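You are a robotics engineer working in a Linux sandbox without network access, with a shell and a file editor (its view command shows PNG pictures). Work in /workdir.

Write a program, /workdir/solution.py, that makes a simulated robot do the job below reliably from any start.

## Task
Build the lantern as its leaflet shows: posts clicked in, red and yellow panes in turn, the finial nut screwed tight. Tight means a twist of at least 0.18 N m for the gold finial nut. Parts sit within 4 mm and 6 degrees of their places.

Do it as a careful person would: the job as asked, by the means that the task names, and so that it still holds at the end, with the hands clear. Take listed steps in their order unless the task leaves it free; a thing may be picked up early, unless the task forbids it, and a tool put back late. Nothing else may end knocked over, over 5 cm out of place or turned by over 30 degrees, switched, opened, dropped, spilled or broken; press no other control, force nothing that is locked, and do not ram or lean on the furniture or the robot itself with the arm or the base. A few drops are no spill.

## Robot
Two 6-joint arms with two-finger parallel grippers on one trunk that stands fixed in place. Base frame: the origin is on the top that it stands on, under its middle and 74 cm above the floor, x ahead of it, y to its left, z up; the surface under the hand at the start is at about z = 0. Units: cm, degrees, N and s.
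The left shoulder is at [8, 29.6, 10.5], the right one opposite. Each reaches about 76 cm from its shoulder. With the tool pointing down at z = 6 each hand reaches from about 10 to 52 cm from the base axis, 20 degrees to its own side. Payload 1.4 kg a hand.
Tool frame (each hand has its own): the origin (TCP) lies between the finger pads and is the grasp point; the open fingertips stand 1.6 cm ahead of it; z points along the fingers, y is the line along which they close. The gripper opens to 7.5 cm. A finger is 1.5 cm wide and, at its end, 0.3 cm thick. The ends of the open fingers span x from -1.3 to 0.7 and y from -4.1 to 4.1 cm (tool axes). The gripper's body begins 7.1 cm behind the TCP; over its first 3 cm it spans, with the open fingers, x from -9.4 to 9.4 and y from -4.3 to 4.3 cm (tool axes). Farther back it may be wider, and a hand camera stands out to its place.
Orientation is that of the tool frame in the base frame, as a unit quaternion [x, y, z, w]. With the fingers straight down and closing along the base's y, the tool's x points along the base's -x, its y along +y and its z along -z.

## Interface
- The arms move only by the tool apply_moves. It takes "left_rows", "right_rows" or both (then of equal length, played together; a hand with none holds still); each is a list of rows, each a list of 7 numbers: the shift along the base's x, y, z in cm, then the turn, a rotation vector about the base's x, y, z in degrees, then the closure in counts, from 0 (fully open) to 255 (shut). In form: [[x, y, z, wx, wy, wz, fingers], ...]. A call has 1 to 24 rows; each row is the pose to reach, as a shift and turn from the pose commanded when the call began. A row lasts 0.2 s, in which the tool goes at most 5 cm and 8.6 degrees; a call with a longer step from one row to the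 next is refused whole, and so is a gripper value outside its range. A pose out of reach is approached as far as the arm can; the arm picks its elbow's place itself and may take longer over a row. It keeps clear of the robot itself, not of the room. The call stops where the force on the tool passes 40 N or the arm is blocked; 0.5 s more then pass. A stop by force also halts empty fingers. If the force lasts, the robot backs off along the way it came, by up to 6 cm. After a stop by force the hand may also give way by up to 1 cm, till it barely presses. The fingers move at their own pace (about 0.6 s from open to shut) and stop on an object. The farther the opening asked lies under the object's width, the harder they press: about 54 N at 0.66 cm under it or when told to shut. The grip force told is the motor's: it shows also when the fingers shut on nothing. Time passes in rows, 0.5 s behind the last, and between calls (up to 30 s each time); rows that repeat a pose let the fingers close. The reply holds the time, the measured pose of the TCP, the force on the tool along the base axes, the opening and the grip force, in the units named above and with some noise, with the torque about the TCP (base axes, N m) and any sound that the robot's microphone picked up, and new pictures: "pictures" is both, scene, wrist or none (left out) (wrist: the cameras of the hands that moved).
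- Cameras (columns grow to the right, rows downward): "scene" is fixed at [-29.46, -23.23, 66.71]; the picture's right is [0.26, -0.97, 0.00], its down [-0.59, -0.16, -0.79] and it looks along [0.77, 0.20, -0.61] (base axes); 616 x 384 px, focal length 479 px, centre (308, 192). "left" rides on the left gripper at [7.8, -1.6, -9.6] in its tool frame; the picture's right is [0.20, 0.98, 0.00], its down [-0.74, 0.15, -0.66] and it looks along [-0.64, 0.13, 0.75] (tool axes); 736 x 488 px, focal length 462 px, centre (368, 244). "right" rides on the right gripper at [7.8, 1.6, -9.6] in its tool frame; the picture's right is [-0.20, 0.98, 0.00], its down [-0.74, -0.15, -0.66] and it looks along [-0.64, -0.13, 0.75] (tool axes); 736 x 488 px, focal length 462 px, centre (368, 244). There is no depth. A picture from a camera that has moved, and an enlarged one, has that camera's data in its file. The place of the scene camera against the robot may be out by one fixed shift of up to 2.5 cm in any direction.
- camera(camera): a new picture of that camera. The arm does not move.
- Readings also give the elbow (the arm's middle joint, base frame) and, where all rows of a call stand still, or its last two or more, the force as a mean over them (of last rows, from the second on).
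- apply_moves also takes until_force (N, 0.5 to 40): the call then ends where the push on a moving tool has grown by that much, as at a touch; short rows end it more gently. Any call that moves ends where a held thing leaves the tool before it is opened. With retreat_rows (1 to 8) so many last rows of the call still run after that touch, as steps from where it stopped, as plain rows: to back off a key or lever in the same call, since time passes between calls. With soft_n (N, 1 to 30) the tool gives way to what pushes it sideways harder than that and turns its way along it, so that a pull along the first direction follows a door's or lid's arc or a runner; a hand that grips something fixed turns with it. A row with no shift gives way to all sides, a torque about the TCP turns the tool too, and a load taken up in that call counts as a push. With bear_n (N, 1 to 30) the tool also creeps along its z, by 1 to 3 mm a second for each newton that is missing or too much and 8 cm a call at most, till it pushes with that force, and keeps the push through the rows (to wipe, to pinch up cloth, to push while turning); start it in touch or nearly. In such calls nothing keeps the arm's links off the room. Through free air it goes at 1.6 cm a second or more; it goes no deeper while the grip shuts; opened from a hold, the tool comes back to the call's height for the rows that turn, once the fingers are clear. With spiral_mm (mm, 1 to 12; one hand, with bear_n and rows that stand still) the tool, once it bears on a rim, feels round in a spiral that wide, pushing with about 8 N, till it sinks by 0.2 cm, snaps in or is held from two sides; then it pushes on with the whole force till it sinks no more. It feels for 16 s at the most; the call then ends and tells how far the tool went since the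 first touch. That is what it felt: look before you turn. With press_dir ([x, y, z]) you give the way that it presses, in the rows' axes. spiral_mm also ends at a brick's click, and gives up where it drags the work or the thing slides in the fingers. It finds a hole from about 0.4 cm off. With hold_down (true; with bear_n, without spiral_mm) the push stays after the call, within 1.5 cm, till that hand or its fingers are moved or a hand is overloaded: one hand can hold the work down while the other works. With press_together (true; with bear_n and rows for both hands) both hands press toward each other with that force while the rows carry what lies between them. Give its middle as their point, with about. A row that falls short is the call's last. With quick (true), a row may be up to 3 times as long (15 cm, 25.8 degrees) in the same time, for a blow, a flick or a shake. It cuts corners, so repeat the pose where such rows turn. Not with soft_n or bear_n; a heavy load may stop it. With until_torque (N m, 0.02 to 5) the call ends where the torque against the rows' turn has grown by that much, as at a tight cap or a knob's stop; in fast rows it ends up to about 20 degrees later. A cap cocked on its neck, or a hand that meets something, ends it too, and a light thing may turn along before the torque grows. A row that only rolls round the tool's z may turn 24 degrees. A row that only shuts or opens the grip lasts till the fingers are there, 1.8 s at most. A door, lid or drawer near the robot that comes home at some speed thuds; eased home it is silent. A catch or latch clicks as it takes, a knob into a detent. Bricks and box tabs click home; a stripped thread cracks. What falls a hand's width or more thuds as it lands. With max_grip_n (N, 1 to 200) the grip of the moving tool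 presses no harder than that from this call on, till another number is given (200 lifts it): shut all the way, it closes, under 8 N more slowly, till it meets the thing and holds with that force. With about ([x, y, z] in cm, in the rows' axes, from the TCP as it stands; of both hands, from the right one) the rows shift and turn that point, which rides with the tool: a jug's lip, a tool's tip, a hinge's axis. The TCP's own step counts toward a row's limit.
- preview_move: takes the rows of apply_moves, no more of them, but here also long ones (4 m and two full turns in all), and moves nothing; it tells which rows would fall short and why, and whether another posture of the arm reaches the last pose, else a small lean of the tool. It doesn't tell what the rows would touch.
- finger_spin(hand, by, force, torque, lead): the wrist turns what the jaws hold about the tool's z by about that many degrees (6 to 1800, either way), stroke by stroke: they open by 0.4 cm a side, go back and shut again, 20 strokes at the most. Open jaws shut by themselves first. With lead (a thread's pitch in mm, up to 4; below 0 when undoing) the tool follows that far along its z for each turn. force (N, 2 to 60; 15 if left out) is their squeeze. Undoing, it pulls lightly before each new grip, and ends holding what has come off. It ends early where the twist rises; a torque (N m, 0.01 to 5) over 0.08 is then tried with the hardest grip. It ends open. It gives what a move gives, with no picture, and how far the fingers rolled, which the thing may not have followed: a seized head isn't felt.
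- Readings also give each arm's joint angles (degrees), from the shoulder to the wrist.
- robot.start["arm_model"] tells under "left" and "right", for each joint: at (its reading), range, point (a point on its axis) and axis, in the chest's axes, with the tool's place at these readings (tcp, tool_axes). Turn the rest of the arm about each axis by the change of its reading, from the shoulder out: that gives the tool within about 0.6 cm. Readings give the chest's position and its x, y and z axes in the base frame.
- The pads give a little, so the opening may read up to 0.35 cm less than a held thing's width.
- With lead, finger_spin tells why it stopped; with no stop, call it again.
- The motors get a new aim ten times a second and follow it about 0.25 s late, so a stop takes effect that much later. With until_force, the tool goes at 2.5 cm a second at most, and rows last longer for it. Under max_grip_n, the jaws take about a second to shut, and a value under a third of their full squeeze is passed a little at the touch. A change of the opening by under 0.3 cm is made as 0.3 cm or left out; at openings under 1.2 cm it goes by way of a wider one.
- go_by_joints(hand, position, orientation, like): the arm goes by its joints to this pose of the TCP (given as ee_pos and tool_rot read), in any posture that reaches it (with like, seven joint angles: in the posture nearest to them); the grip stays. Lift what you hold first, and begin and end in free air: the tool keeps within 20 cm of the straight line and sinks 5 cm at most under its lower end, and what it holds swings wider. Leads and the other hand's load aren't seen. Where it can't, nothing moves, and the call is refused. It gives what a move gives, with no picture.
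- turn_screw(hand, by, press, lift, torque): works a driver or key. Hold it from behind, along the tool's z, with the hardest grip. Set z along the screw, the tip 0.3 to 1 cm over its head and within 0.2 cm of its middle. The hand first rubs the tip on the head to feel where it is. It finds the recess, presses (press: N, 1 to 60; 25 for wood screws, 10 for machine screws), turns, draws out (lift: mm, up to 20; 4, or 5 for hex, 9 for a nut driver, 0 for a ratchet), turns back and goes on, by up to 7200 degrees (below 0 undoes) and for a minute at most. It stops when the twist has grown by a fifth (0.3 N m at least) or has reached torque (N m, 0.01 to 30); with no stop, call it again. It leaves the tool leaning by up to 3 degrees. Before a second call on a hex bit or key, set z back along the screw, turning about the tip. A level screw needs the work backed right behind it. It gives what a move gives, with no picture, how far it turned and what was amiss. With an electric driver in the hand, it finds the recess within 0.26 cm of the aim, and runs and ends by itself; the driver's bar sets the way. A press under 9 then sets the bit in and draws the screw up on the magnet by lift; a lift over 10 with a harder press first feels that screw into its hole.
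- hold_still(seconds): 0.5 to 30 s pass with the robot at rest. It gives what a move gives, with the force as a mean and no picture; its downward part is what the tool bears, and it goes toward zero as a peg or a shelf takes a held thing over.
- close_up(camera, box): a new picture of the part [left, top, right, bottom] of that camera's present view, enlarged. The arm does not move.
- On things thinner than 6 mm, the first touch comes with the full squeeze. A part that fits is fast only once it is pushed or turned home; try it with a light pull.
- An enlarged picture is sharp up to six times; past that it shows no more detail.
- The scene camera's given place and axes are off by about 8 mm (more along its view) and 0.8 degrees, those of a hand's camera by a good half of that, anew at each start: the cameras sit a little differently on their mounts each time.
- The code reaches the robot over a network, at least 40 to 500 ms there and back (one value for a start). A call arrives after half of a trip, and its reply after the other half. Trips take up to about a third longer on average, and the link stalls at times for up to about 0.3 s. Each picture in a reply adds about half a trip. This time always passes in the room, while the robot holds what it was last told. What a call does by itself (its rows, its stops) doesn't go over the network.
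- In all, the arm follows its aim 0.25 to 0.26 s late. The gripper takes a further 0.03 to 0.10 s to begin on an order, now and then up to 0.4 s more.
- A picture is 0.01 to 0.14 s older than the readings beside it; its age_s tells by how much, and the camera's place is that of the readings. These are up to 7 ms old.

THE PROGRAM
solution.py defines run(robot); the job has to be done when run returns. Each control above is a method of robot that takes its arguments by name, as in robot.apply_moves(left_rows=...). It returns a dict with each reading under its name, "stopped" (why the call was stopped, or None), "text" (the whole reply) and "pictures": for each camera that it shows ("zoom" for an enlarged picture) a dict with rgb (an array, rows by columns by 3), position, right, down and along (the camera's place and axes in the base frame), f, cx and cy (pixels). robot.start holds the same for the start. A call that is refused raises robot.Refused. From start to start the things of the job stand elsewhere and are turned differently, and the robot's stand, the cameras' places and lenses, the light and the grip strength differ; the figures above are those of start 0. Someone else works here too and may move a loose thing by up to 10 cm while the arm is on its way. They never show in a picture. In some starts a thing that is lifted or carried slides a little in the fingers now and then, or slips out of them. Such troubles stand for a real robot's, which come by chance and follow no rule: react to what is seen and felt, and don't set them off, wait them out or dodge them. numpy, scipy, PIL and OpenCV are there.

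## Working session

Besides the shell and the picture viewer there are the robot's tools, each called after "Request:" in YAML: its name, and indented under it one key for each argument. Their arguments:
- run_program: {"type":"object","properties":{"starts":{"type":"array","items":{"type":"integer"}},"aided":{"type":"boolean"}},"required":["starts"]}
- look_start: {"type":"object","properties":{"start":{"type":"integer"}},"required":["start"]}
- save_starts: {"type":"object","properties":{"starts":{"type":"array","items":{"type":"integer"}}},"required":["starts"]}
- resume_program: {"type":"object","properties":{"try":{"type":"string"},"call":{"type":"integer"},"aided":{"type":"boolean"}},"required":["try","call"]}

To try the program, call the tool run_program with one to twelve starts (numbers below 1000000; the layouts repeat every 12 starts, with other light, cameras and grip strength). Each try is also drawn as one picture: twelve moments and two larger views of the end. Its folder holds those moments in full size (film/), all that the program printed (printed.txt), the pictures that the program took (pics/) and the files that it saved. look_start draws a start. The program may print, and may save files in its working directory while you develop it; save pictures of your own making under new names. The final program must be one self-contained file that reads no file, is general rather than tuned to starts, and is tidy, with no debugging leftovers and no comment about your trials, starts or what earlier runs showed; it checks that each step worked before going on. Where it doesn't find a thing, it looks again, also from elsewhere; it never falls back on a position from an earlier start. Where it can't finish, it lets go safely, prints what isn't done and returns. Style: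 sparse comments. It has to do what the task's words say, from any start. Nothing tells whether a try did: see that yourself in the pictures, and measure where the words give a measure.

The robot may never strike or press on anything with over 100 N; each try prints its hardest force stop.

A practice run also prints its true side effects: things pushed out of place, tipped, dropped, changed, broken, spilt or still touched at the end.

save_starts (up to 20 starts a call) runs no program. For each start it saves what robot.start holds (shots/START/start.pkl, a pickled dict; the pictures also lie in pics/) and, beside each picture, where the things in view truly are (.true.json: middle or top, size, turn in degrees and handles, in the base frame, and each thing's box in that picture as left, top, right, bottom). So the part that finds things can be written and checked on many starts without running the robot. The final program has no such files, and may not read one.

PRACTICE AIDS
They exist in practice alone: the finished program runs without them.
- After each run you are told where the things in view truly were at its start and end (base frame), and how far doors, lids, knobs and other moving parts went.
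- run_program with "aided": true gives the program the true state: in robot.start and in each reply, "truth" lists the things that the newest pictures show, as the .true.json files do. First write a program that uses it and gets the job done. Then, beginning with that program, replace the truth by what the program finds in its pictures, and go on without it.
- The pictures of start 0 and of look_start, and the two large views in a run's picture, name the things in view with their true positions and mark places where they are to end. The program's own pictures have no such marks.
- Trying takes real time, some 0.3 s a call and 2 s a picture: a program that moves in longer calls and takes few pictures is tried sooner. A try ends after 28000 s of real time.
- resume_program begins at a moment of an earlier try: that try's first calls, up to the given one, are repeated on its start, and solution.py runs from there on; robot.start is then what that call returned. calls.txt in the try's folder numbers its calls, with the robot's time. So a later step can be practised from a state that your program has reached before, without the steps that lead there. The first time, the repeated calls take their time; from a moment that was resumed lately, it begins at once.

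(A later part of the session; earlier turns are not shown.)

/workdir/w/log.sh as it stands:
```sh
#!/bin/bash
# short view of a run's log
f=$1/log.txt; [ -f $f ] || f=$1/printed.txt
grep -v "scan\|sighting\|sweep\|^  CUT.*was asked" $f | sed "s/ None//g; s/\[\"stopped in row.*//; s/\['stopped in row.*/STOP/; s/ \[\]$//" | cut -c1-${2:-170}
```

```bash
cd /workdir && w/log.sh runs/036_start0 250 | grep -v "^  heap\|review\|^  seat" | sed -n 18,90p
```

```text
CHECKPOINT 77 t=158
POST  [ 44.  -14.    1.4] 12.9 right lean 15.0 15.0
  [82] fix post rack: 1.00:47 all 0.98:172 palm(4.6,0.5) post rack(0.2,0.0)
  [85] fix post rack: 1.00:60 all 0.96:244 palm(0.5,0.1) post rack(0.2,0.1)
  [87] closed right lag [-0.2  0.1  0.5] F [-2.1 -2.2 -0.6] tq [ 0.04 -0.02 -0.01] w 1.23
  watch 581 14.5 [[38. 13. 22.]] [-44.  -0. 102.  42. -13.  82.]
  [93] fix base: 1.00:91/0.92:74 all 0.96:166 | 0.97:289/0.97:37 all 0.96:381 palm(2.3,0.4) palm(2.1,0.2) post(0.4,0.8) base(0.4,0.0)
  [97] fix base: 0.98:152/0.90:77 all 0.95:229 | 0.97:284/0.97:33 all 0.95:373 palm(1.5,0.2) palm(0.6,0.1) post(0.5,0.2) base(0.4,0.2)
  miss [0.23 0.6 ] ([0.6, 0.0, -0.0], [43.4, -14.2, 7.4], -48.0, 1) ([0.6, -0.0, -0.0], [36.1, -14.3, 7.2], 63.0, 0)
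  [100] lower 0.4 at [-0.01  0.02  0.46] right lag [0.2 0.1 0.3] F [3.8 1.5 1.8] tq [0.02 0.06 0.01] w 1.23
  [101] lower -0.1 at [0.01 0.02 0.08] right lag [0.3 0.3 1.6] F [3.6 2.4 3.9] tq [ 0.03  0.06 -0.01] w 1.23
  [102] press at [-0.02 -0.03 -0.01] 0.5 right lag [0.1 0.  3.8] F [4.6 2.5 8.6] tq [-0.02  0.09  0.01] w 1.23
  [103] press at [-0.02 -0.13 -0.14] 0.5 right lag [-0.  -1.3  5.3] F [ 3.   2.8 11.6] tq [-0.28  0.26 -0.01] w 1.23 ['heard: snap']
  [108] fix base: 1.00:91 all 0.99:160 | 0.97:279 all 0.96:382 palm(0.8,0.2) palm(0.2,0.2) base(0.1,0.1)
  confirm post [  0.98 116.59] 0.0 0.3 ([0.7, -0.0, 0.0], [43.3, -14.0, 5.9], -48.0, 0)
CHECKPOINT 108 t=205
POST  [40.1 -7.9  1.4] 12.8 right lean 15.0 15.0
  [112] fix post rack: 1.00:78 all 0.96:311 palm(2.1,0.4) post rack(0.1,0.1)
  [115] fix post rack: 1.00:84 all 0.94:330 palm(0.2,0.0) post rack(0.1,0.1)
  [117] closed right lag [-0.6 -1.4  1.8] F [-1.2 -1.2  1. ] tq [-0.01 -0.01  0.01] w 1.25
DROP post [42.  -6.1 21.9]
Setback: test drop
FOUND post [ 43.9 -14.    5.9] tilt 0 head 49 ([18.2, -9.9, 2.7], -89.0, 90)
CHECKPOINT 154 t=311
POST  [40.1 -8.1  1.4] -5.3 left lean 55.0 55.0
  [158] fix post: 0.97:61 all 0.97:61 palm(2.4,0.3) post(2.3,1.9)
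  [160] fix post: 0.92:92 all 0.92:92 palm(0.5,0.1) post(0.3,3.4)
  [164] closed left lag [-0.  -0.7  0.5] F [-3.9  3.7 -0.8] tq [-0.03 -0.14  0.01] w 1.25
  watch 411 14.4 [[ 23. -28.  24.]] [ 14. -14. 102.  65.  20. -28.]
  [169] fix base: 0.13:100/0.76:93 all 0.30:299 | 0.04:139/0.87:34 all 0.16:261 palm(3.0,0.8) palm(1.0,0.8) post(5.0,2.3) base(0.2,0.0)
Setback: the base is not seen where it was
  CUT left 181 q [-21.  -7.  67.  91. -12. -24.] tcp [27.35 16.07 32.1 ] cam [16.27 18.03 37.83] elbow [4.71, 30.49, 36.7] F [-0.7 -1.  -9.4] ['left hand out of reach, approached as far as the arm can: row 12 (row 12: joint 4 at its end (1 is at the 
Setback: the left arm was stopped on its way
  CUT left 185 q [-20.  10.  74.  88. -34. -77.] tcp [31.9   7.17 26.74] cam [29.41  7.12 39.12] elbow [12.0, 27.8, 36.51] F [ 3.3 -0.4 -4.1] ['left hand out of reach, approached as far as the arm can: row 3 (row 3: joint 4 at its end (1 is at the sh
Setback: the left arm was stopped on its way
  CUT left 197 q [-18. -10.  66.  91. -10. -18.] tcp [27.55 18.78 33.22] cam [15.91 20.5  37.8 ] elbow [3.42, 30.8, 36.5] F [ -1.5  -0.9 -10.9] ['left hand out of reach, approached as far as the arm can: row 14 (row 14: joint 4 at its end (1 is at th
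Setback: the left arm was stopped on its way
  CUT left 204 q [-51.   2.  81.  89.  -2.  -2.] tcp [21.73  9.49 21.22] cam [15.02 15.9  29.79] elbow [7.9, 27.61, 36.89] F [-1.6  3.9 -9.9] ['left hand out of reach, approached as far as the arm can: row 15 (row 15: joint 4 at its end (1 is at the 
Setback: the left arm was stopped on its way
  CUT left 210 q [-35.  -6.  97.  71.  -5.   3.] tcp [27.46 13.33 17.9 ] cam [18.9  19.59 24.77] elbow [5.5, 30.4, 36.81] F [-0.5  0.9 -0.2] ["left joints allow a turn about the tool's z of: [120.0, -130.0]", 'heard: thud', 'stopped in row 17 (left h
Setback: the post slipped out of the fingers
NOTFOUND base [ 36.8 -14.5  -0. ] tilt 0 head 40
FOUND roof [39.  19.4  0. ] tilt 0 head -91
NOTFOUND nut [34.1  6.9  1.3] tilt 99 head -112 ([34.6, 4.8, 1.3], -32.0, 92)
NOTFOUND post [25.7 14.5 15.1] tilt 38 head -33 ([22.4, 9.7, 6.2], 147.0, 11)
NOTFOUND base [ 36.8 -14.5  -0. ] tilt 0 head 40
NOTFOUND nut [34.1  6.9  1.3] tilt 99 head -112 ([34.6, 4.8, 1.3], -32.0, 92)
NOTFOUND post [25.7 14.5 15.1] tilt 38 head -33 ([22.4, 9.7, 6.2], 147.0, 11)
NOTFOUND base [ 36.8 -14.5  -0. ] tilt 0 head 40
NOTFOUND nut [34.1  6.9  1.3] tilt 99 head -112 ([34.6, 4.8, 1.3], -32.0, 92)
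NOTFOUND post [25.7 14.5 15.1] tilt 38 head -33 ([22.4, 9.7, 6.2], 147.0, 11)
NOTFOUND base [ 36.8 -14.5  -0. ] tilt 0 head 40
NOTFOUND nut [34.1  6.9  1.3] tilt 99 head -112 ([34.6, 4.8, 1.3], -32.0, 92)
NOTFOUND post [25.7 14.5 15.1] tilt 38 head -33 ([22.4, 9.7, 6.2], 147.0, 11)
Setback: the base is nowhere to be seen
NOTFOUND base [ 36.8 -14.5  -0. ] tilt 0 head 40
NOTFOUND nut [34.1  6.9  1.3] tilt 99 head -112 ([34.6, 4.8, 1.3], -32.0, 92)
NOTFOUND post [25.7 14.5 15.1] tilt 38 head -33 ([22.4, 9.7, 6.2], 147.0, 11)
NOTFOUND base [ 36.8 -14.5  -0. ] tilt 0 head 40
NOTFOUND nut [34.1  6.9  1.3] tilt 99 head -112 ([34.6, 4.8, 1.3], -32.0, 92)
NOTFOUND post [25.7 14.5 15.1] tilt 38 head -33 ([22.4, 9.7, 6.2], 147.0, 11)
NOTFOUND base [ 36.8 -14.5  -0. ] tilt 0 head 40
NOTFOUND nut [34.1  6.9  1.3] tilt 99 head -112 ([34.6, 4.8, 1.3], -32.0, 92)
NOTFOUND post [25.7 14.5 15.1] tilt 38 head -33 ([22.4, 9.7, 6.2], 147.0, 11)
NOTFOUND base [ 36.8 -14.5  -0. ] tilt 0 head 40
NOTFOUND nut [34.1  6.9  1.3] tilt 99 head -112 ([34.6, 4.8, 1.3], -32.0, 92)
NOTFOUND post [25.7 14.5 15.1] tilt 38 head -33 ([22.4, 9.7, 6.2], 147.0, 11)
Setback: the base is nowhere to be seen
NOTFOUND base [ 36.8 -14.5  -0. ] tilt 0 head 40
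NOTFOUND nut [34.1  6.9  1.3] tilt 99 head -112 ([34.6, 4.8, 1.3], -32.0, 92)
NOTFOUND post [25.7 14.5 15.1] tilt 38 head -33 ([22.4, 9.7, 6.2], 147.0, 11)
NOTFOUND base [ 36.8 -14.5  -0. ] tilt 0 head 40
NOTFOUND nut [34.1  6.9  1.3] tilt 99 head -112 ([34.6, 4.8, 1.3], -32.0, 92)
```

```bash
cd /workdir && for s in 4 9 21; do echo == $s; w/log.sh runs/036_start$s 200 | grep "DROP\|FOUND\|SEATED\|Setback\|^POST\|^RED\|^YELL\|CHECKP\|heap\|print" | uniq | awk '/Setback: no way/{c++} c<2' | grep -v "^CHECKP" | tail -42; done
```

```text
== 4
  heap red [ 53.7  -20.8    1.49] [0.58 0.42]
  print [133.42 200.  ] [  8.56 200.  ]
  print [ 10.18 200.  ] [130.37 200.  ]
  heap red [ 53.46 -19.36   2.19] [0.33 0.24]
  print [125.62 200.  ] [ 72.4 200. ]
  print [ 25.87 200.  ] [138.05 200.  ]
  heap red [ 53.67 -18.91   2.44] [0.37 0.3 ]
  print [106.55 200.  ] [ 44.43 200.  ]
  print [ 30.29 200.  ] [113.47 200.  ]
  heap red [ 53.   -18.74   2.26] [0.3  0.26]
  print [105.54 200.  ] [169.15 225.  ]
  print [168.47 225.  ] [ 96.11 200.  ]
  heap red [ 54.67 -16.94   2.65] [0.51 0.46]
NOTFOUND red [ 39.4 -27.3  23.4] tilt 24 head -160 ([53.5, -18.8, 1.8], 120.0, 98)
  print [110.08 119.  ] [ 46.86 100.  ]
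  print [ 42.87 100.  ] [113.11 124.  ]
  print [  0. 149.] [ 47.68 146.  ]
  print [ 50.45 147.  ] [  0.35 138.  ]
  print [  0.09 125.  ] [132.13 135.  ]
  print [126.7 130. ] [  0. 125.]
  print [  4.2 100. ] [ 52.18 100.  ]
  print [ 48.85 100.  ] [  0.41 100.  ]
  print [ 54.29 125.  ] [  0. 150.]
  print [  0. 149.] [ 54.65 125.  ]
  print [181.59 225.  ] [ 58.53 200.  ]
  print [ 33.51 200.  ] [206.1 225. ]
  heap red [ 53.23 -18.98   2.16] [0.68 0.53]
  print [ 23.78 200.  ] [ 33.21 201.  ]
  print [ 49.76 200.  ] [ 29.94 200.  ]
  heap red [ 54.67 -19.43   4.01] [0.18 0.09]
  print [ 30.55 211.  ] [136.9 225. ]
  print [164.13 218.  ] [ 25.38 200.  ]
  heap red [ 54.42 -16.44   1.76] [0.45 0.43]
  print [ 19.64 209.  ] [182.86 220.  ]
  print [140.27 182.  ] [ 69.9 225. ]
  heap red [ 53.73 -18.2    2.36] [0.4  0.25]
  print [139.14 200.  ] [149.33 220.  ]
  print [162.68 225.  ] [171.77 200.  ]
  heap red [ 54.78 -19.42   1.77] [0.22 0.05]
FOUND red [ 53.3 -19.    2. ] tilt 102 head 22 ([53.5, -18.8, 1.8], 120.0, 98)
RED  [ 26.9 -16.2   1.1] 8.7 right lean 25.0 25.0
Setback: no way to grasp the red and bring it in
== 9
POST  [29.4  5.1  1.4] 13.1 left lean 10.0 10.0
POST  [22.3  6.7  1.4] 13.0 left lean 10.0 10.0
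DROP post [38.1 14.5  3.6]
Setback: test drop
  heap post [39.55 16.29  1.81] [0.91 0.7 ]
FOUND post [39.  15.8  2.6] tilt 90 head 78 ([38.3, 14.5, 2.7], -15.0, 90)
POST DETOUR [48. 12.  0.] -14.7 left lean 10.0 10.0
POST DETOUR [40.7 16.9  0.8] -0.3 left lean 25.0 65.0
POST  [22.3  6.7  1.4] 14.4 left lean 25.0 25.0
POST  [17.4  1.4  1.4] 13.0 left lean 10.0 10.0
DROP post [28.  -6.3 16.3]
Setback: test drop
  heap post [35.68  1.51  1.82] [0.87 0.71]
FOUND post [35.7  0.7  1.9] tilt 110 head 12 ([34.8, -0.3, 2.2], 111.0, 110)
POST DETOUR [18. 16.  0.] -3.6 left lean 20.0 5.0
POST DETOUR [40.8 16.7  0.8] -0.8 left lean 25.0 65.0
POST  [17.5  1.4  1.4] 14.3 left lean 15.0 15.0
POST  [19.6 -5.5  1.4] 13.2 left lean 10.0 10.0
POST  [26.6 -7.1  1.4] 12.8 left lean 15.0 15.0
POST  [31.5 -1.8  1.4] 12.9 left lean 10.0 10.0
RED  [18.5 -2.1  1.1] 9.4 right lean 20.0 20.0
RED  [25.8  5.9  1.1] 5.4 left lean 45.0 45.0
DROP red [ 31.9 -12.   18.9]
Setback: test drop
  print [ 30.87 125.  ] [74.58 84.  ]
  print [73.98 87.  ] [ 28.51 125.  ]
  print [67.16 75.  ] [28.82 61.  ]
  print [38.48 69.  ] [70.05 75.  ]
  print [40.92 75.  ] [30. 55.]
  print [34.02 62.  ] [42.07 75.  ]
  print [ 17.86 100.  ] [ 0. 75.]
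  print [ 0. 75.] [ 10.62 100.  ]
  print [24.86 75.  ] [70.16 94.  ]
  print [70.58 94.  ] [25.68 75.  ]
  print [141.22 166.  ] [ 37.5 200. ]
  print [ 35.57 200.  ] [145.9 159. ]
  heap red [ 41.1  -22.26   0.6 ] [0.89 0.73]
FOUND red [ 41.2 -22.2   1.1] tilt 90 head -23 ([39.5, -23.2, 1.5], 65.0, 90)
RED DETOUR [ 25.3 -27.4   0.5] 3.2 right lean 10.0 10.0
RED  [25.9  5.8  1.1] 3.4 left lean 50.0 50.0
Setback: no way to grasp the red and bring it in
== 21
POST  [27.1 -3.8  1.4] 13.0 left lean 10.0 10.0
POST  [20.3 -1.5  1.4] 12.9 left lean 10.0 10.0
DROP post [23.1 -0.1  4.4]
Setback: test drop
  heap post [23.54  0.9   4.62] [0.8  0.65]
FOUND post [23.   0.1  4.9] tilt 1 head -29
POST  [20.2 -1.5  1.4] 13.2 right lean 10.0 10.0
POST  [14.8 -6.3  1.4] 13.0 left lean 10.0 10.0
POST  [ 16.2 -13.4   1.4] 12.8 left lean 15.0 15.0
POST  [ 23.1 -15.7   1.4] 12.2 left lean 25.0 25.0
DROP post [ 24.7 -17.2  13.2]
Setback: test drop
FOUND post [ 30.9 -14.2   0.7] tilt 90 head 38 ([30.2, -15.5, 0.7], -53.0, 90)
POST DETOUR [ 36. -18.   0.] -3.9 right lean 11.0 5.0
POST DETOUR [33.4 18.4  0.8] 0.2 left lean 36.0 55.0
POST  [ 23.1 -15.7   1.4] 13.0 left lean 25.0 25.0
POST  [ 28.5 -10.9   1.3] 12.5 left lean 20.0 20.0
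RED  [15.5 -9.9  1.1] 9.2 right lean 20.0 20.0
RED  [ 25.7 -13.4   1. ] 8.3 right lean 10.0 10.0
DROP red [ 25.8 -24.5   3.7]
Setback: test drop
  print [ 34.3 100. ] [ 85.32 100.  ]
  print [ 90.69 100.  ] [ 32.62 100.  ]
  print [ 58.25 100.  ] [38.2 75. ]
  print [30.51 75.  ] [ 57.64 100.  ]
  print [ 39.09 100.  ] [ 49.91 100.  ]
  print [ 50. 100.] [ 35.88 100.  ]
  print [ 41.1 100. ] [ 11.5 126. ]
  print [  8.07 114.  ] [ 16.38 100.  ]
  print [ 44.59 100.  ] [ 38.64 100.  ]
  print [ 38.5 100. ] [ 47.35 100.  ]
  print [154.7 191. ] [ 69.05 200.  ]
  print [ 67.58 200.  ] [161.95 195.  ]
  heap red [ 27.87 -24.11   1.54] [0.95 0.84]
FOUND red [ 28.  -24.2   2.3] tilt 91 head -5 ([26.7, -25.0, 2.2], -97.0, 90)
RED  [ 25.7 -13.3   1. ] 8.3 right lean 10.0 10.0
Setback: no way to grasp the red and bring it in
```

```bash
cd /workdir && for s in 25 26 31; do echo == $s; w/log.sh runs/036_start$s 200 | grep "DROP\|FOUND\|SEATED\|Setback\|^POST\|^RED\|^YELL\|CUT\|confirm" | uniq | tail -n +3 | head -48; done
```

```text
== 25
  confirm post [  0.97 120.24] 0.04 0.1 ([0.3, 0.4, 0.0], [26.9, -12.0, 5.9], -104.0, 0)
POST  [22.8 -5.8  1.4] 13.0 left lean 10.0 10.0
DROP post [26.7  6.5 10.9]
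Setback: test drop
FOUND post [24.6 12.8  3. ] tilt 89 head 110 ([24.9, 12.4, 2.7], -161.0, 90)
POST DETOUR [34. -4.  0.] -3.7 left lean 29.0 30.0
POST DETOUR [25.5 14.9  0.8] 1.7 right lean 40.0 50.0
  confirm post [  0.9  100.17] 0.08 0.0 ([-0.6, 0.7, 0.0], [26.2, 14.0, 5.3], -67.0, 0)
POST  [22.7 -5.8  1.4] 14.8 left lean 20.0 20.0
  confirm post [ 0.83 84.25] 0.13 0.8 ([0.0, 0.4, 0.1], [22.7, -6.2, 5.9], -124.0, 0)
POST  [15.5 -6.8  1.4] 13.0 left lean 10.0 10.0
DROP post [39.6 12.  17.6]
Setback: test drop
FOUND post [31.5 19.6  2.7] tilt 90 head 72 ([31.3, 22.3, 5.4], -82.0, 13)
FOUND post [30.8 23.1  6.1] tilt 167 head -25 ([31.3, 22.3, 5.4], -82.0, 13)
POST DETOUR [34. -4.  0.] -6.8 right lean 59.0 20.0
POST DETOUR [32.4 15.8  0.8] -0.4 right lean 27.0 65.0
  confirm post [  0.19 118.79] 0.35 2.8 ([0.3, -3.1, 2.8], [32.2, 18.7, 2.7], 160.0, 90)
Setback: the post does not sit right
FOUND post [25.5 14.6  6.5] tilt 180 head -169 ([40.7, -7.2, 0.7], 113.0, 90)
POST DETOUR [42. 22.  0.] -10.9 left lean 20.0 20.0
POST DETOUR [32.2 15.8  0.8] 1.8 right lean 41.0 50.0
Setback: the post is not seen where it was
FOUND post [41.1 21.9  0.7] tilt 90 head -92 ([40.7, -7.2, 0.7], 113.0, 90)
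POST DETOUR [18.4 13.5  0.8] 0.8 right lean 41.0 50.0
  confirm post [  0.96 109.96] 0.1 0.1 ([-0.7, 0.4, 0.0], [19.1, 13.0, 5.3], 8.0, 0)
POST  [15.4 -6.8  1.4] 17.5 left lean 40.0 40.0
  confirm post [  0.94 128.37] 0.12 0.4 ([-0.1, 0.2, 0.1], [15.5, -7.0, 5.9], 34.0, 0)
POST  [ 12.7 -13.5   1.4] 10.3 left lean 20.0 20.0
  confirm post [  0.87 124.79] 0.07 0.5 ([0.2, 0.1, 0.1], [12.6, -13.6, 5.9], 105.0, 0)
POST DETOUR [17.3 20.4  0.9] -6.1 right lean 46.0 45.0
  confirm post [ 0.9  70.27] 0.21 1.0 ([-0.7, 0.6, -0.1], [18.2, 19.9, 5.3], -6.0, 0)
POST DETOUR [20.  8.  0.] -5.1 right lean 50.0 40.0
Setback: the post is not seen where it was
FOUND post [40.4 -6.3  0.7] tilt 90 head 25 ([40.7, -7.2, 0.7], 113.0, 90)
POST  [ 17.1 -19.1   1.4] 9.6 right lean 30.0 30.0
  confirm post [  0.95 113.37] 0.07 0.6 ([0.2, 0.3, 0.1], [16.9, -19.4, 5.9], 0.0, 0)
Setback: no way to grasp the post and bring it in
== 26
  confirm post [  0.96 114.63] 0.05 0.1 ([0.4, -0.6, 0.0], [27.4, -7.1, 5.9], -125.0, 0)
POST  [23.6 -1.7  1.4] 13.0 left lean 10.0 10.0
DROP post [36.9 14.6  9.2]
Setback: test drop
FOUND post [10.4  6.   0.7] tilt 90 head 116 ([10.2, 6.1, 0.7], 26.0, 90)
POST DETOUR [40.  8.  0.] -3.5 left lean 22.0 20.0
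POST DETOUR [35.6 18.4  0.8] 2.6 right lean 30.0 60.0
  confirm post [  0.95 159.4 ] 0.09 0.2 ([0.4, -0.3, 0.0], [35.3, 18.7, 5.3], -63.0, 0)
POST  [23.4 -1.9  1.4] 13.6 left lean 15.0 15.0
  confirm post [  0.91 101.32] 0.14 0.3 ([0.3, -0.6, 0.1], [23.1, -1.3, 5.9], -97.0, 0)
POST  [16.2 -2.5  1.4] 12.9 left lean 10.0 10.0
DROP post [37.9 23.9  5.4]
Setback: test drop
FOUND post [37.7 29.3  1.8] tilt 101 head 159 ([37.7, 30.4, 0.7], -103.0, 90)
POST  [16.3 -2.5  1.4] 12.9 left lean 10.0 10.0
  confirm post [ 0.93 77.99] 0.1 0.5 ([0.4, -0.5, 0.0], [16.0, -2.0, 5.9], 156.0, 0)
POST  [13.3 -9.1  1.4] 12.9 left lean 10.0 10.0
  confirm post [ 0.86 98.19] 0.14 0.2 ([0.3, -0.5, 0.1], [13.1, -8.6, 5.9], -164.0, 0)
POST  [ 17.5 -15.    1.4] 12.5 left lean 20.0 20.0
  confirm post [  0.95 114.21] 0.13 0.2 ([0.2, -0.6, 0.1], [17.3, -14.4, 5.9], -155.0, 0)
Setback: no way to grasp the post and bring it in
NOTFOUND post [37.7 29.3  1.8] tilt 101 head 159 ([37.7, 30.4, 0.7], -103.0, 90)
FOUND post [38.3 30.6  0.7] tilt 90 head 166 ([37.7, 30.4, 0.7], -103.0, 90)
POST DETOUR [14.  8.  0.] -15.3 left lean 0.0 0.0
  CUT left 476 q [ -0.  18. 106.  55.   0.  17.] tcp [36.33 31.08  3.04] cam [28.47 31.47 12.62] elbow [16.32, 29.9, 35.6] F [ 1.4 -1.6 16.2] ["left joints allow a turn about the tool's z of: [100.0, 
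Setback: the fingers did not get the post
NOTFOUND post [37.9 30.6  0.7] tilt 90 head 166 ([38.8, 32.0, 0.7], -88.0, 90)
Setback: no way to grasp the post and bring it in
FOUND post [  5.9 -13.9   0.7] tilt 90 head 35 ([38.8, 32.0, 0.7], -88.0, 90)
POST DETOUR [46.  8.  0.] -14.9 left lean 22.0 20.0
Setback: the post is not seen where it was
NOTFOUND post [  5.9 -13.9   0.7] tilt 90 head 35 ([38.8, 32.0, 0.7], -88.0, 90)
FOUND post [ 17.5 -15.6   5.9] tilt 1 head 38 ([38.8, 32.0, 0.7], -88.0, 90)
POST  [ 24.3 -14.3   1.3] 0.3 right lean 5.0 5.0
Setback: the base is not seen where it was
  CUT right 740 q [ 21. -22. 105.  82.  -7. -25.] tcp [ 23.54 -28.16  20.07] cam [ 13.97 -31.58  27.74] elbow [-1.39, -32.9, 35.0] F [-4.1  3.5  6.7] ["right joints allow a turn about the tool's z of:
Setback: the right arm was stopped on its way
  CUT right 758 q [  3. -16.  93.  83.  -9. -43.] tcp [ 27.48 -35.34  23.92] cam [ 17.33 -37.63  31.27] elbow [0.5, -30.3, 35.82] F [2.8 2.2 0. ] ['right hand out of reach, approached as far as the ar
Setback: the right arm was stopped on its way
  CUT right 775 q [  6.   4.  77.  86. -10. -46.] tcp [ 35.27 -34.1   22.89] cam [ 26.43 -37.06  31.58] elbow [10.0, -29.59, 36.79] F [5.  9.2 0.7] ['right hand out of reach, approached as far as the 
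Setback: the right arm was stopped on its way
  CUT right 790 q [ 11.  13.  75.  86. -31. -76.] tcp [ 40.32 -37.28  23.6 ] cam [ 35.63 -39.02  35.32] elbow [14.0, -28.49, 36.2] F [ 0.6  1.1 -6.3] ['right hand out of reach, approached as far as th
Setback: the right arm was stopped on its way
  CUT right 810 q [  1. -17.  75.  89.  -2. -22.] tcp [ 26.65 -32.94  31.13] cam [ 14.59 -33.13  35.21] elbow [0.1, -30.1, 35.7] F [  0.2  -0.8 -10. ] ['right hand out of reach, approached as far as t
Setback: the right arm was stopped on its way
  CUT right 813 q [64. 31. 76. 29. -4.  0.] tcp [32.21 16.93 11.31] cam [23.81  7.48 12.83] elbow [12.7, -16.1, 33.2] F [-0.7 -5.7  2.8] ["right joints allow a turn about the tool's z of: [120.0, -120
== 31
  confirm post [  0.93 107.27] 0.1 0.1 ([-0.3, 0.6, 0.1], [37.4, 2.3, 5.9], -107.0, 0)
POST  [30.7  6.2  1.4] 13.0 left lean 10.0 10.0
DROP post [37.7 12.7  7. ]
Setback: test drop
FOUND post [34.3 16.2  2.5] tilt 89 head 136 ([34.8, 15.6, 2.7], -135.0, 90)
POST  [30.5  6.2  1.4] 13.0 left lean 10.0 10.0
  confirm post [ 0.9  98.46] 0.1 0.5 ([-0.5, 0.5, 0.1], [31.0, 5.7, 5.9], -100.0, 0)
POST  [24.4  2.3  1.4] 13.0 left lean 10.0 10.0
  confirm post [  0.79 103.37] 0.09 0.9 ([-0.4, 0.3, -0.0], [24.9, 2.0, 5.9], -179.0, 0)
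POST  [24.8 -4.9  1.4] 13.1 left lean 10.0 10.0
  confirm post [ 0.98 95.64] 0.17 0.4 ([-0.2, 0.3, 0.1], [25.1, -5.2, 5.9], -178.0, 0)
POST  [31.2 -8.2  1.4] 12.6 left lean 15.0 15.0
DROP post [38.  15.5 12. ]
Setback: test drop
FOUND post [34.1  8.2  0.7] tilt 90 head 150 ([34.5, 7.7, 0.7], 59.0, 90)
FOUND post [34.2  8.1  0.7] tilt 90 head 150 ([34.5, 7.7, 0.7], 59.0, 90)
Setback: no way to grasp the post and bring it in
FOUND post [34.7 16.9  2.6] tilt 89 head 136 ([34.5, 7.7, 0.7], 59.0, 90)
POST DETOUR [26.4 16.   0.8] -9.3 left lean 44.0 45.0
  confirm post [ 0.91 94.58] 0.15 0.2 ([-0.6, 0.5, 0.0], [27.0, 15.5, 5.3], -136.0, 0)
POST  [30.7  6.1  1.4] 13.7 left lean 5.0 5.0
  CUT left 449 q [ -36.   10.   97.   69.   -7. -103.] tcp [29.9   6.53 12.03] cam [29.33 -0.26 22.59] elbow [11.51, 26.0, 36.49] F [-1.3  0.6  1.9] ["left joints allow a turn about the tool's z of: [
Setback: the base is not seen where it was
FOUND nut [55.8 19.7  1.5] tilt 101 head -146 ([54.6, 17.9, 1.3], -147.0, 101)
Setback: the base is not seen where it was
NOTFOUND post rack [34.1 17.3  0.1] tilt 0 head -2
FOUND nut [55.9 19.7  1.4] tilt 102 head -146 ([54.6, 17.9, 1.3], -147.0, 101)
FOUND post [29.7  8.   6.6] tilt 0 head -114 ([34.9, 8.6, 0.7], 61.0, 90)
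SEATED post [34.1  8.2  0.7] tilt 90 head 150 ([34.9, 8.6, 0.7], 61.0, 90)
NOTFOUND post rack [34.1 17.3  0.1] tilt 0 head -2
Setback: the post rack is not seen where it was
```

```bash
cd /workdir && for d in runs/0[12]*_start* runs/03[0-5]*_start*; do f=$d/log.txt; [ -f $f ] || f=$d/printed.txt; [ -f $f ] || continue; n=$(grep -c "^CHECKP" $f); s=$(grep -h "Setback" $f | cut -c10-60 | tr '\n' ';' | cut -c1-220); sl=$(grep -c "before slid" $f); echo "$d moves=$n slid=$sl $s"; done | tail -62
```

```text
runs/010_start7 moves=0 slid=0 
runs/011_start7 moves=0 slid=0 
runs/012_start7 moves=0 slid=0 
runs/014_start4 moves=0 slid=0 
runs/014_start9 moves=0 slid=0 
runs/015_start12 moves=0 slid=0 
runs/015_start13 moves=0 slid=0 
runs/016_start16 moves=1 slid=0 the ring is not seen well in the fingers;the ring is not seen well in the fingers;the ring is not seen well in the fingers;the ring is not seen well in the fingers;the ring is not seen well in the fingers;the ring is not
runs/017_start16 moves=16 slid=0 the right arm was stopped on its way;the post did not click;the post is not seen well in the fingers;the base is not seen where it was;the post does not go in;
runs/018_start16 moves=0 slid=0 
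runs/019_start16 moves=1 slid=0 the right arm was stopped on its way;
runs/020_start16 moves=1 slid=0 
runs/021_start16 moves=0 slid=1 
runs/022_start21 moves=0 slid=0 the base is not seen where it was;the base is not seen where it was;the base is not seen where it was;
runs/023_start26 moves=24 slid=0 the yellow does not sit right;the right arm was stopped on its way;the roof does not go in;the hand was stopped near the nut;the nut is not seen where it was;the nut is not seen where it was;the nut is not seen where it 
runs/024_start25 moves=7 slid=0 the base is not seen where it was;
runs/025_start104 moves=18 slid=0 the yellow does not go in;the yellow does not go in;the yellow does not go in;no clear way for the right arm;the yellow does not go in;the yellow does not go in;
runs/025_start107 moves=18 slid=0 no way to grasp the ring and bring it in;the red does not go in;the red does not go in;the red does not go in;the red does not go in;no place to bring the red to;no place to bring the red to;no place to bring the red to;
runs/026_start28 moves=5 slid=0 test drop;test drop;
runs/027_start31 moves=20 slid=1 test drop;the post is not seen where it was;test drop;the red does not go in;test drop;the hand was stopped near the yellow;the red does not go in;
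runs/028_start113 moves=16 slid=0 
runs/028_start114 moves=16 slid=0 
runs/028_start119 moves=23 slid=1 no way to grasp the ring and bring it in;no way to grasp the ring and bring it in;the yellow does not go in;the yellow does not go in;
runs/029_start119 moves=1 slid=0 
runs/030_start119 moves=1 slid=0 
runs/031_start120 moves=17 slid=0 the base is not seen where it was;
runs/031_start123 moves=20 slid=0 row 1 steps farther than a row can; nothing moved;
runs/031_start127 moves=18 slid=0 the red slipped out of the fingers;no way to grasp the red and bring it in;no way to grasp the red and bring it in;no way to grasp the red and bring it in;no way to grasp the red and bring it in;no way to grasp the red a
runs/031_start128 moves=21 slid=0 the yellow does not go in;the roof does not sit right;
runs/031_start130 moves=20 slid=1 
runs/032_start130 moves=3 slid=0 the right arm was stopped on its way;
runs/033_start133 moves=21 slid=0 the nut slipped out of the fingers;
runs/033_start134 moves=18 slid=0 
runs/033_start136 moves=18 slid=0 the ring is not seen where it was;
runs/033_start139 moves=22 slid=0 the left arm was stopped on its way;the nut slipped out of the fingers;
runs/033_start140 moves=20 slid=1 the nut slipped out of the fingers;
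runs/033_start141 moves=18 slid=0 
runs/033_start142 moves=20 slid=0 
runs/033_start143 moves=19 slid=0 
runs/034_start133 moves=0 slid=0 he nut slipped out of the fingers;he nut is not seen where it was;
runs/034_start140 moves=0 slid=0 
runs/034_start141 moves=0 slid=0 he fingers did not get the nut;he fingers did not get the nut;he fingers did not get the nut;he fingers did not get the nut;
runs/035_start204 moves=19 slid=0 the roof does not sit right;no clear way for the right arm;
runs/035_start205 moves=1 slid=0 
runs/035_start206 moves=10 slid=0 the ring slipped out of the fingers;the left arm was stopped on its way;the post rack is not seen where it was;the post rack is not seen where it was;the post rack is not seen where it was;the post rack is not seen where
runs/035_start207 moves=2 slid=0 
runs/035_start208 moves=16 slid=0 
runs/035_start209 moves=18 slid=0 
runs/035_start210 moves=17 slid=2 the base is not seen where it was;
runs/035_start211 moves=18 slid=0 
runs/035_start212 moves=18 slid=0 
runs/035_start213 moves=2 slid=0 
runs/035_start214 moves=22 slid=0 the red does not sit right;the base is not seen where it was;
runs/035_start215 moves=1 slid=0 
```

```bash
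cd /workdir && cat w/lib.py; cat w/t43.py; cat w/t56.py; python3 -c "import mujoco" ; python3 -c "import pybullet"; for s in 4 9 21 25; do grep CHECKP runs/036_start$s/log.txt | tail -1; done
```

```text
import glob
exec(''.join(open(f).read() for f in sorted(glob.glob('/workdir/src/*.py'))))
exec(open('/workdir/w/dev.py').read());exec(open('/workdir/w/aid.py').read())
np.set_printoptions(suppress=True,precision=2,linewidth=180)
class Fake:
    class Refused(Exception): pass
    def __init__(s,start): s.start=start
def loadfit(run,n):
    k=pickle.load(open(f'{run}/k{n:04d}.pkl','rb'));P=sorted((f for f in glob.glob(run+'/pics/*.png') if '/000_' not in f),key=lambda f:int(f.split('/')[-1].split('_')[0]))
    N=[Node(kind,T) for kind,T,_ in k['nodes']]
    for nd,(_,_,p) in zip(N,k['nodes']): nd.parent=None if p is None else N[p]
    looks=[]
    for (pos,f,i),c,T in k['looks']:
        p=loadpng(P[i-1]);assert norm(p['position']-pos)<.05,(p['position'],pos)
        looks.append((View(p,N[c]),[N[t] for t in T]))
    return Fit(looks,{N[i]:x for i,x in k['free'].items()},[N[i] for i in k['things']]),k['truth']
def loadjob(run,n):
    job=loads(open(f'{run}/s{n:04d}.pkl','rb').read(),None);job.room.whim=0;return job
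def loadshots(job,run,a,b):
    out=[]
    for f in sorted(glob.glob(run+'/pics/*.png'),key=lambda f:int(f.split('/')[-1].split('_')[0])):
        n,name=f.split('/')[-1][:-4].split('_')
        if a<=int(n)<=b and name in HANDS:
            p=loadpng(f);arm=getattr(job.room,name);o=job.room.other(arm)
            for x in (arm,o): x.shift,x.skew,x.width=np.zeros(3),np.eye(3),0
            o.put(o.solve(o.parking())[0]);arm.put(inverse(arm.root,campose(p)@inv(arm.mount))[0]);out.append(Shot(p,arm));out[-1].name=n
    return out
# dry run: a post or pane lies on the table
import sys
__name__='x';exec(open('w/t33.py').read())
rng=np.random.default_rng(0)
for s in map(int,sys.argv[1:]):
  for kind in ('post','red'):
    job=setup(s);room=job.room;part=room.of(kind)[0];room.unseat(part);part.attach(None)
    for p in room.of(kind)[1:]: room.things.remove(p);room.unseat(p)
    spots_=Planner(room,part).free_spots(6);spot=spots_[rng.integers(len(spots_))];a=rng.uniform(0,360)
    part.T=pose(spot,rz(a))@LYING[kind];job.steps=[[x for x in job.steps if x.kind==kind][0]]
    print('== layout',s,kind,spot,round(a));t0=time.time()
    try: job.advance(job.steps[0]);job.advance(job.steps[0]);job.steps[0].part or job.advance(job.steps[0])
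    except Exception as e: print('FAIL',e)
    print('cpu',round(time.time()-t0),flush=True)
exec(open('w/lib.py').read())
run='runs/031_start127';job=loadjob(run,332);room=job.room;sv=job.survey;sv.begun=True
sv.shots=loadshots(job,run,389,406)
reds=[p for p in room.of('red') if p.parent.kind=='pane rack'];print([p.place for p in reds])
for t in [t for t in room.things if t.parent is None]:
    sv.match(t,[x for x in room.family(t) if x is not t])
    if t.kind=='pane rack': gone=min(reds,key=lambda p:sv.shown.get(p,1));print({(p.kind,tuple(p.place[:2].round())):round(v,2) for p,v in sv.shown.items()})
room.lose(gone);sv.close_in=lambda p:0;t0=time.time()
print(sv.search(gone),time.time()-t0,gone.place,gone.axis)
ims=[]
for s in sv.shots:
    uv,C=s.project([gone.place])
    if s.shows(uv,C)[0]:
        im=s.rgb.astype(np.uint8).copy();o=Outline(s,[gone],room.things)
        for u in o.uv: cv2.circle(im,tuple(u.round().astype(int)),1,(0,255,0),-1)
        im=np.pad(im,((150,150),(150,150),(0,0)));u=uv[0].astype(int)+150;ims.append(im[u[1]-150:u[1]+150,u[0]-150:u[0]+150])
Image.fromarray(np.hstack(ims)).save('/tmp/m.png')
CHECKPOINT 820 t=1652
CHECKPOINT 818 t=1438
CHECKPOINT 695 t=1299
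CHECKPOINT 861 t=1912Traceback (most recent call last):
  File "<string>", line 1, in <module>
    import pybullet
ModuleNotFoundError: No module named 'pybullet'
```

```bash
cd /workdir && cat src/c_vision.py
```

```text
# ------------------------------------------------------------------ vision

def spread(cm, degrees):
    """Information matrix of a pose with these standard deviations."""
    return np.diag(1 / np.r_[np.ones(3) * cm, rad(np.ones(3) * degrees)] ** 2)


class Node:
    """A frame with an estimated pose T in its parent, and perhaps a shape."""

    def __init__(self, kind, T, parent=None):
        self.kind, self.T, self.parent = kind, np.array(T, float), parent
        self.pieces, self.rest = SHAPE.get(kind, []), self.T.copy()

    def world(self):
        return self.T if self.parent is None else self.parent.world() @ self.T

    def chain(self):
        return [self] + (self.parent.chain() if self.parent else [])

    def attach(self, parent):
        T = self.world()
        self.parent, self.T = parent, T if parent is None else inv(parent.world()) @ T

    @property
    def place(self):
        return self.world()[:3, 3]

    @property
    def axis(self):
        return self.world()[:3, 2]


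def tone(rgb):
    """Brightness, redness and yellowness on a log scale, where a colour cast is only an offset."""
    v = np.log(np.asarray(rgb, np.float32) + 12)
    return v @ np.array([(0.2, 1, 0), (0.2, -1, 0.7), (0.2, 0, -0.7)], np.float32)


def camera_pose(picture):
    axes = np.array([picture["right"], picture["down"], picture["along"]], float).T
    return pose(picture["position"], Rotation.from_matrix(axes).as_matrix())


class View:
    """A picture and the node of the camera that took it."""

    def __init__(self, picture, camera):
        self.camera, self.f = camera, picture["f"]
        self.centre = np.array([picture["cx"], picture["cy"]]) - 0.5
        self.rgb = cv2.GaussianBlur(np.asarray(picture["rgb"], np.float32), (0, 0), 0.7)
        self.size = np.array(self.rgb.shape[1::-1])
        self.open = np.ones(self.rgb.shape[:2], np.uint8)

    def project(self, X):
        C = apply(inv(self.camera.world()), X)
        return self.centre + self.f * C[..., :2] / np.maximum(C[..., 2:], 0.1), C

    def rays(self, uv):
        d = np.concatenate([(uv - self.centre) / self.f, np.ones(np.shape(uv)[:-1] + (1,))], -1)
        return unit(d @ self.camera.world()[:3, :3].T)

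    def inside(self, uv, margin=3):
        return ((uv > margin) & (uv < self.size - 1 - margin)).all(-1)

    def shows(self, uv, C):
        return self.inside(uv) & (C[..., 2] > 3) & (sample(self.open, uv) > 0.5)


def sample(image, uv):
    uv = np.asarray(uv, np.float32)
    if not uv.size:
        return np.zeros(uv.shape[:-1] + image.shape[2:], np.float32)
    flat = np.clip(uv.reshape(len(uv), -1, 2), -9, 9999)
    return cv2.remap(image, flat, None, cv2.INTER_LINEAR, borderMode=cv2.BORDER_REPLICATE).reshape(uv.shape[:-1] + image.shape[2:])


def cast(eye, rays, things):
    """For each ray the distance, material and index of the first thing it meets."""
    far = np.where(rays[:, 2] < -0.01, -eye[2] / np.minimum(rays[:, 2], -0.01) + 1.5, 1e3)
    material, who = np.full(len(rays), MATERIAL["table"]), np.full(len(rays), -1)
    for k, thing in enumerate(things):
        T = thing.world()
        o, d = (eye - T[:3, 3]) @ T[:3, :3], rays @ T[:3, :3]
        for piece in thing.pieces:
            to = piece.centre - o
            along = d @ to
            near = np.flatnonzero((to @ to - along ** 2 < piece.radius ** 2) & (along > -piece.radius))
            if not len(near):
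                continue
            slope = d[near] @ piece.planes[:, :3].T
            t = -(piece.planes[:, :3] @ o + piece.planes[:, 3]) / np.where(np.abs(slope) < 1e-9, 1e-9, slope)
            enter, leave = np.where(slope < 0, t, -1e9).max(1), np.where(slope >= 0, t, 1e9).min(1)
            met = (enter < leave) & (enter > 0.5)
            enter = enter - 0.5 * piece.mark
            met &= enter < far[near]
            i = near[met]
            far[i], material[i], who[i] = enter[met], piece.material, k
    return far, material, who


class Outline:
    """Points along the visible outlines of some things in a view, with the contrast expected at each."""

    def __init__(self, view, targets, things, gap=5.0):
        self.view, self.targets = view, targets
        eye = view.camera.place
        rows = []
        for k, thing in enumerate(targets):
            T = thing.world()
            o = (eye - T[:3, 3]) @ T[:3, :3]
            for piece in thing.pieces:
                if piece.quiet:
                    continue
                A, B = piece.points[piece.ends[:, 0]], piece.points[piece.ends[:, 1]]
                rim = np.flatnonzero(((o - A) * piece.n1).sum(1) * ((o - A) * piece.n2).sum(1) < 0)
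                A, B = A[rim], B[rim]
                sight = (A + B) / 2 - o
                out = np.cross(B - A, sight)
                length = norm(out, axis=1) / (sight ** 2).sum(1) * view.f
                out = unit(out) * np.sign((out * (piece.n1 + piece.n2)[rim]).sum(1))[:, None]
                count = np.where(length < 1.5, 0, np.clip(np.round(length / gap), 1, 150)).astype(int)
                e = np.repeat(np.arange(len(rim)), count)
                s = (np.arange(len(e)) - np.repeat(np.cumsum(count) - count, count) + 0.5) / count[e]
                rows.append(np.c_[A[e] + s[:, None] * (B - A)[e], out[e] @ T[:3, :3].T, np.full(len(e), k),
                                  np.full(len(e), piece.material), np.minimum(length[e] / count[e] / gap, 1)])
        rows = np.concatenate(rows)
        self.local, self.who = rows[:, :3], rows[:, 6].astype(int)
        uv, C = view.project(self.points())
        n = unit((rows[:, 3:6] @ view.camera.world()[:3, :3])[:, :2])
        ok = np.flatnonzero(view.shows(uv, C))
        depth, own = norm(C[ok], axis=1), rows[ok, 7].astype(int)
        step = max(1.5, view.f / 600)
        far, material, _ = cast(eye, view.rays(np.concatenate([uv[ok] + s * step * n[ok] for s in (-0.7, 1, 2.5)])), things)
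        far, material = far.reshape(3, -1), material.reshape(3, -1)
        contrast = TONE[own] - TONE[material[1]]
        seen = (material[0] == own) & (far[0] > depth - 6) & (far[1] > depth - 0.6) & (material[2] == material[1])
        seen &= (material[1] != MATERIAL["unknown"]) & (norm(contrast, axis=1) > 0.08)
        ok = ok[seen]
        self.local, self.who, self.normal, self.weight = self.local[ok], self.who[ok], n[ok], rows[ok, 8]
        self.contrast = contrast[seen]
        self.uv, self.depth = uv[ok], C[ok, 2]

    def points(self):
        T = np.array([t.world() for t in self.targets])[self.who]
        return np.einsum("nij,nj->ni", T[:, :3, :3], self.local) + T[:, :3, 3]

    def strength(self, step):
        """How well a step in tone, from outside to inside, matches the expected one: 0 to 1."""
        size = norm(self.contrast, axis=1)[:, None]
        along = np.einsum("nkc,nc->nk", step, self.contrast) / size
        return np.clip(along / (0.45 * size), 0, 1) * np.clip(along / (norm(step, axis=2) + 1e-6), 0, 1) ** 2, along

    def search(self, reach, keep=3):
        """Offsets along the normal of the best few edges near each point, and their strengths."""
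        s = np.arange(-reach - 5, reach + 6)
        tangent = self.normal[:, ::-1] * (1, -1)
        at = self.uv[:, None] + s[:, None] * self.normal[:, None]
        rgb = sum(sample(self.view.rgb, at + t * tangent[:, None]) for t in (-1.2, 0, 1.2)) / 3
        shade = tone(rgb)
        value, along = self.strength(shade[:, :-4] - shade[:, 4:])
        peak = np.zeros_like(value)
        peak[:, 1:-1] = (along[:, 1:-1] >= along[:, :-2]) & (along[:, 1:-1] > along[:, 2:])
        value = (value + 0.02 * np.clip(along, 0, 2)) * peak * self.view.inside(at[:, 2:-2], 1)
        value[:, :3] = value[:, -3:] = 0
        best = np.argsort(-value, 1)[:, :keep]
        value = np.take_along_axis(value, best, 1)
        row = np.arange(len(best))[:, None, None]
        window = rgb[row, np.clip(best[..., None] + 2 + np.arange(-3, 4), 0, len(s) - 1)]
        jump = window[:, :, :2].mean(2) - window[:, :, -2:].mean(2)
        rise = np.einsum("nkwc,nkc->nkw", window[:, :, :-1] - window[:, :, 1:], jump)
        rise = np.clip(rise - 0.3 * rise.max(2, keepdims=True), 0, None) + 1e-6
        return s[best + 2] + rise @ (np.arange(6) - 2.5) / rise.sum(2), np.where(value > 0.15, value, 0)

    def best_shift(self, reach, pick=None):
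        """The shift of the picture, up to reach pixels, that fits the outline best."""
        k = max(1, int(reach / 14))
        small = cv2.GaussianBlur(tone(self.view.rgb), (0, 0), 0.9 * k)
        s = np.arange(-reach, reach + 1, 1.5 * k)
        shifts = np.stack(np.meshgrid(s, s), -1).reshape(-1, 2)
        at, n = self.uv[:, None] + shifts, 1.8 * k * self.normal[:, None]
        value = self.strength(sample(small, at - n) - sample(small, at + n))[0]
        score = self.weight @ np.where(self.view.inside(at), value, 0.25) / self.weight.sum()
        i = np.argmax(score - 0.06 * (shifts ** 2).sum(1) / reach ** 2)
        return shifts[i], score[i]


def twist_of(T):
    return np.r_[T[:3, 3], logm(T[:3, :3])]


class Fit:
    """Moves the free nodes till the outlines of the targets lie on the edges in the pictures.

    looks: (view, targets) pairs. free: for each node its expected pose and the information on it.
    """

    def __init__(self, looks, free, things):
        self.looks, self.free, self.things = looks, free, things
        self.nodes = list(free)

    def outlines(self, gap):
        found = [Outline(view, targets, self.things, gap) for view, targets in self.looks if targets]
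        return [o for o in found if len(o.uv)]

    def slopes(self, o, normal):
        """Pixel positions, and how their offsets along the normal change with each free node."""
        X = o.points()
        uv, C = o.view.project(X)
        g = np.c_[normal, -(normal * C[:, :2]).sum(1) / C[:, 2]] * (o.view.f / C[:, 2:]) @ o.view.camera.world()[:3, :3].T
        J = np.zeros((len(X), len(self.nodes), 6))
        cameras = o.view.camera.chain()
        for i, node in enumerate(self.nodes):
            sign = np.array([node in t.chain() for t in o.targets], float)[o.who] - (node in cameras)
            if sign.any():
                T = node.world()
                J[:, i] = sign[:, None] * np.c_[g @ T[:3, :3], np.cross(X - T[:3, 3], g) @ T[:3, :3]]
        return uv, J.reshape(len(X), -1)

    def step(self, terms):
        n = 6 * len(self.nodes)
        H, b = np.zeros((n, n)), np.zeros(n)
        for i, node in enumerate(self.nodes):
            T0, info = self.free[node]
            s = slice(6 * i, 6 * i + 6)
            D = inv(T0) @ node.T
            A = np.eye(6)
            A[:3, :3] = D[:3, :3]
            A[3:, 3:] = expm(logm(D[:3, :3]) / 2)
            H[s, s], b[s] = A.T @ info @ A, -A.T @ info @ twist_of(D)
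        for J, miss, w in terms:
            H += J.T @ (J * w[:, None])
            b += J.T @ (w * miss)
        for node, d in zip(self.nodes, np.linalg.solve(H, b).reshape(-1, 6)):
            node.T = node.T @ pose(d[:3], expm(d[3:]))

    def share(self, o):
        """Weights such that a long outline does not count as endless evidence."""
        total = np.bincount(o.who, o.weight, len(o.targets))
        most = np.array([120 if t.kind == "base" else 40 for t in o.targets])
        return o.weight * np.minimum(1, most / np.maximum(total, 1))[o.who]

    def rough(self, cm):
        """Slides each view's outlines as a whole onto the picture."""
        jobs = [(o, o.uv + o.best_shift(np.clip(cm * o.view.f / np.median(o.depth), 8, 200))[0])
                for o in self.outlines(10.0)]
        for _ in range(3):
            terms = []
            for o, goal in jobs:
                for axis in np.eye(2):
                    uv, J = self.slopes(o, np.tile(axis, (len(goal), 1)))
                    terms.append((J, (goal - uv) @ axis, self.share(o) / (o.view.f / 15) ** 2))
            self.step(terms)
        return self

    def refine(self, cms=(0.8, 0.5, 0.25, 0.15)):
        for cm in cms:
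            jobs = []
            for o in self.outlines(7.0 if cm > 0.3 else 5.0):
                scale = o.view.f / o.depth
                reach = int(np.clip(cm * np.median(scale), 4, 60))
                offset, value = o.search(reach)
                jobs.append((o, offset + (o.uv * o.normal).sum(1)[:, None], value, reach, np.hypot(0.5, 0.02 * scale)))
            for shrink in (0.6, 0.4, 0.3, 0.2):
                terms = []
                for o, goal, value, reach, noise in jobs:
                    uv, J = self.slopes(o, o.normal)
                    miss = goal - (uv * o.normal).sum(1)[:, None]
                    width = np.maximum(shrink * reach, 1.5 * noise)[:, None]
                    like = value / (1 + (miss / width) ** 2) ** 2
                    k = np.argmax(like, 1)[:, None]
                    miss, like = np.take_along_axis(miss, k, 1)[:, 0], np.take_along_axis(like, k, 1)[:, 0]
                    terms.append((J, miss, self.share(o) * like * (1.5 / width[:, 0]) ** 2))
                self.step(terms)
        self.found = {}
        for o, goal, value, reach, noise in jobs:
            miss = goal - (o.view.project(o.points())[0] * o.normal).sum(1)[:, None]
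            hit = ((np.abs(miss) < 2.5 * noise[:, None]) & (value > 0.25)).any(1)
            weight = o.weight * np.minimum(norm(o.contrast, axis=1) / 0.3, 1)
            for k, thing in enumerate(o.targets):
                self.found[o.view, thing] = np.array([weight[(o.who == k) & hit].sum(), weight[o.who == k].sum()])
        self.jobs = jobs
        return self

    def best_of(self, *methods):
        """Runs each method from the present poses, and keeps the result that the pictures support best."""
        start, tried = [node.T for node in self.nodes], []
        for method in methods:
            for node, T in zip(self.nodes, start):
                node.T = T
            method()
            share, length = self.support()
            tried.append((share * length / (length + 8), [node.T for node in self.nodes], self.found, self.jobs))
        _, poses, self.found, self.jobs = max(tried, key=lambda trial: trial[0])
        for node, T in zip(self.nodes, poses):
            node.T = T

    def support(self, things=None, view=None):
        """The share of the outline that lies on edges, and the outline's length in points."""
        hit, total = sum((n for (v, t), n in self.found.items()
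                          if (things is None or t in things) and view in (None, v)), np.zeros(2))
        return hit / max(total, 1e-6), total
```

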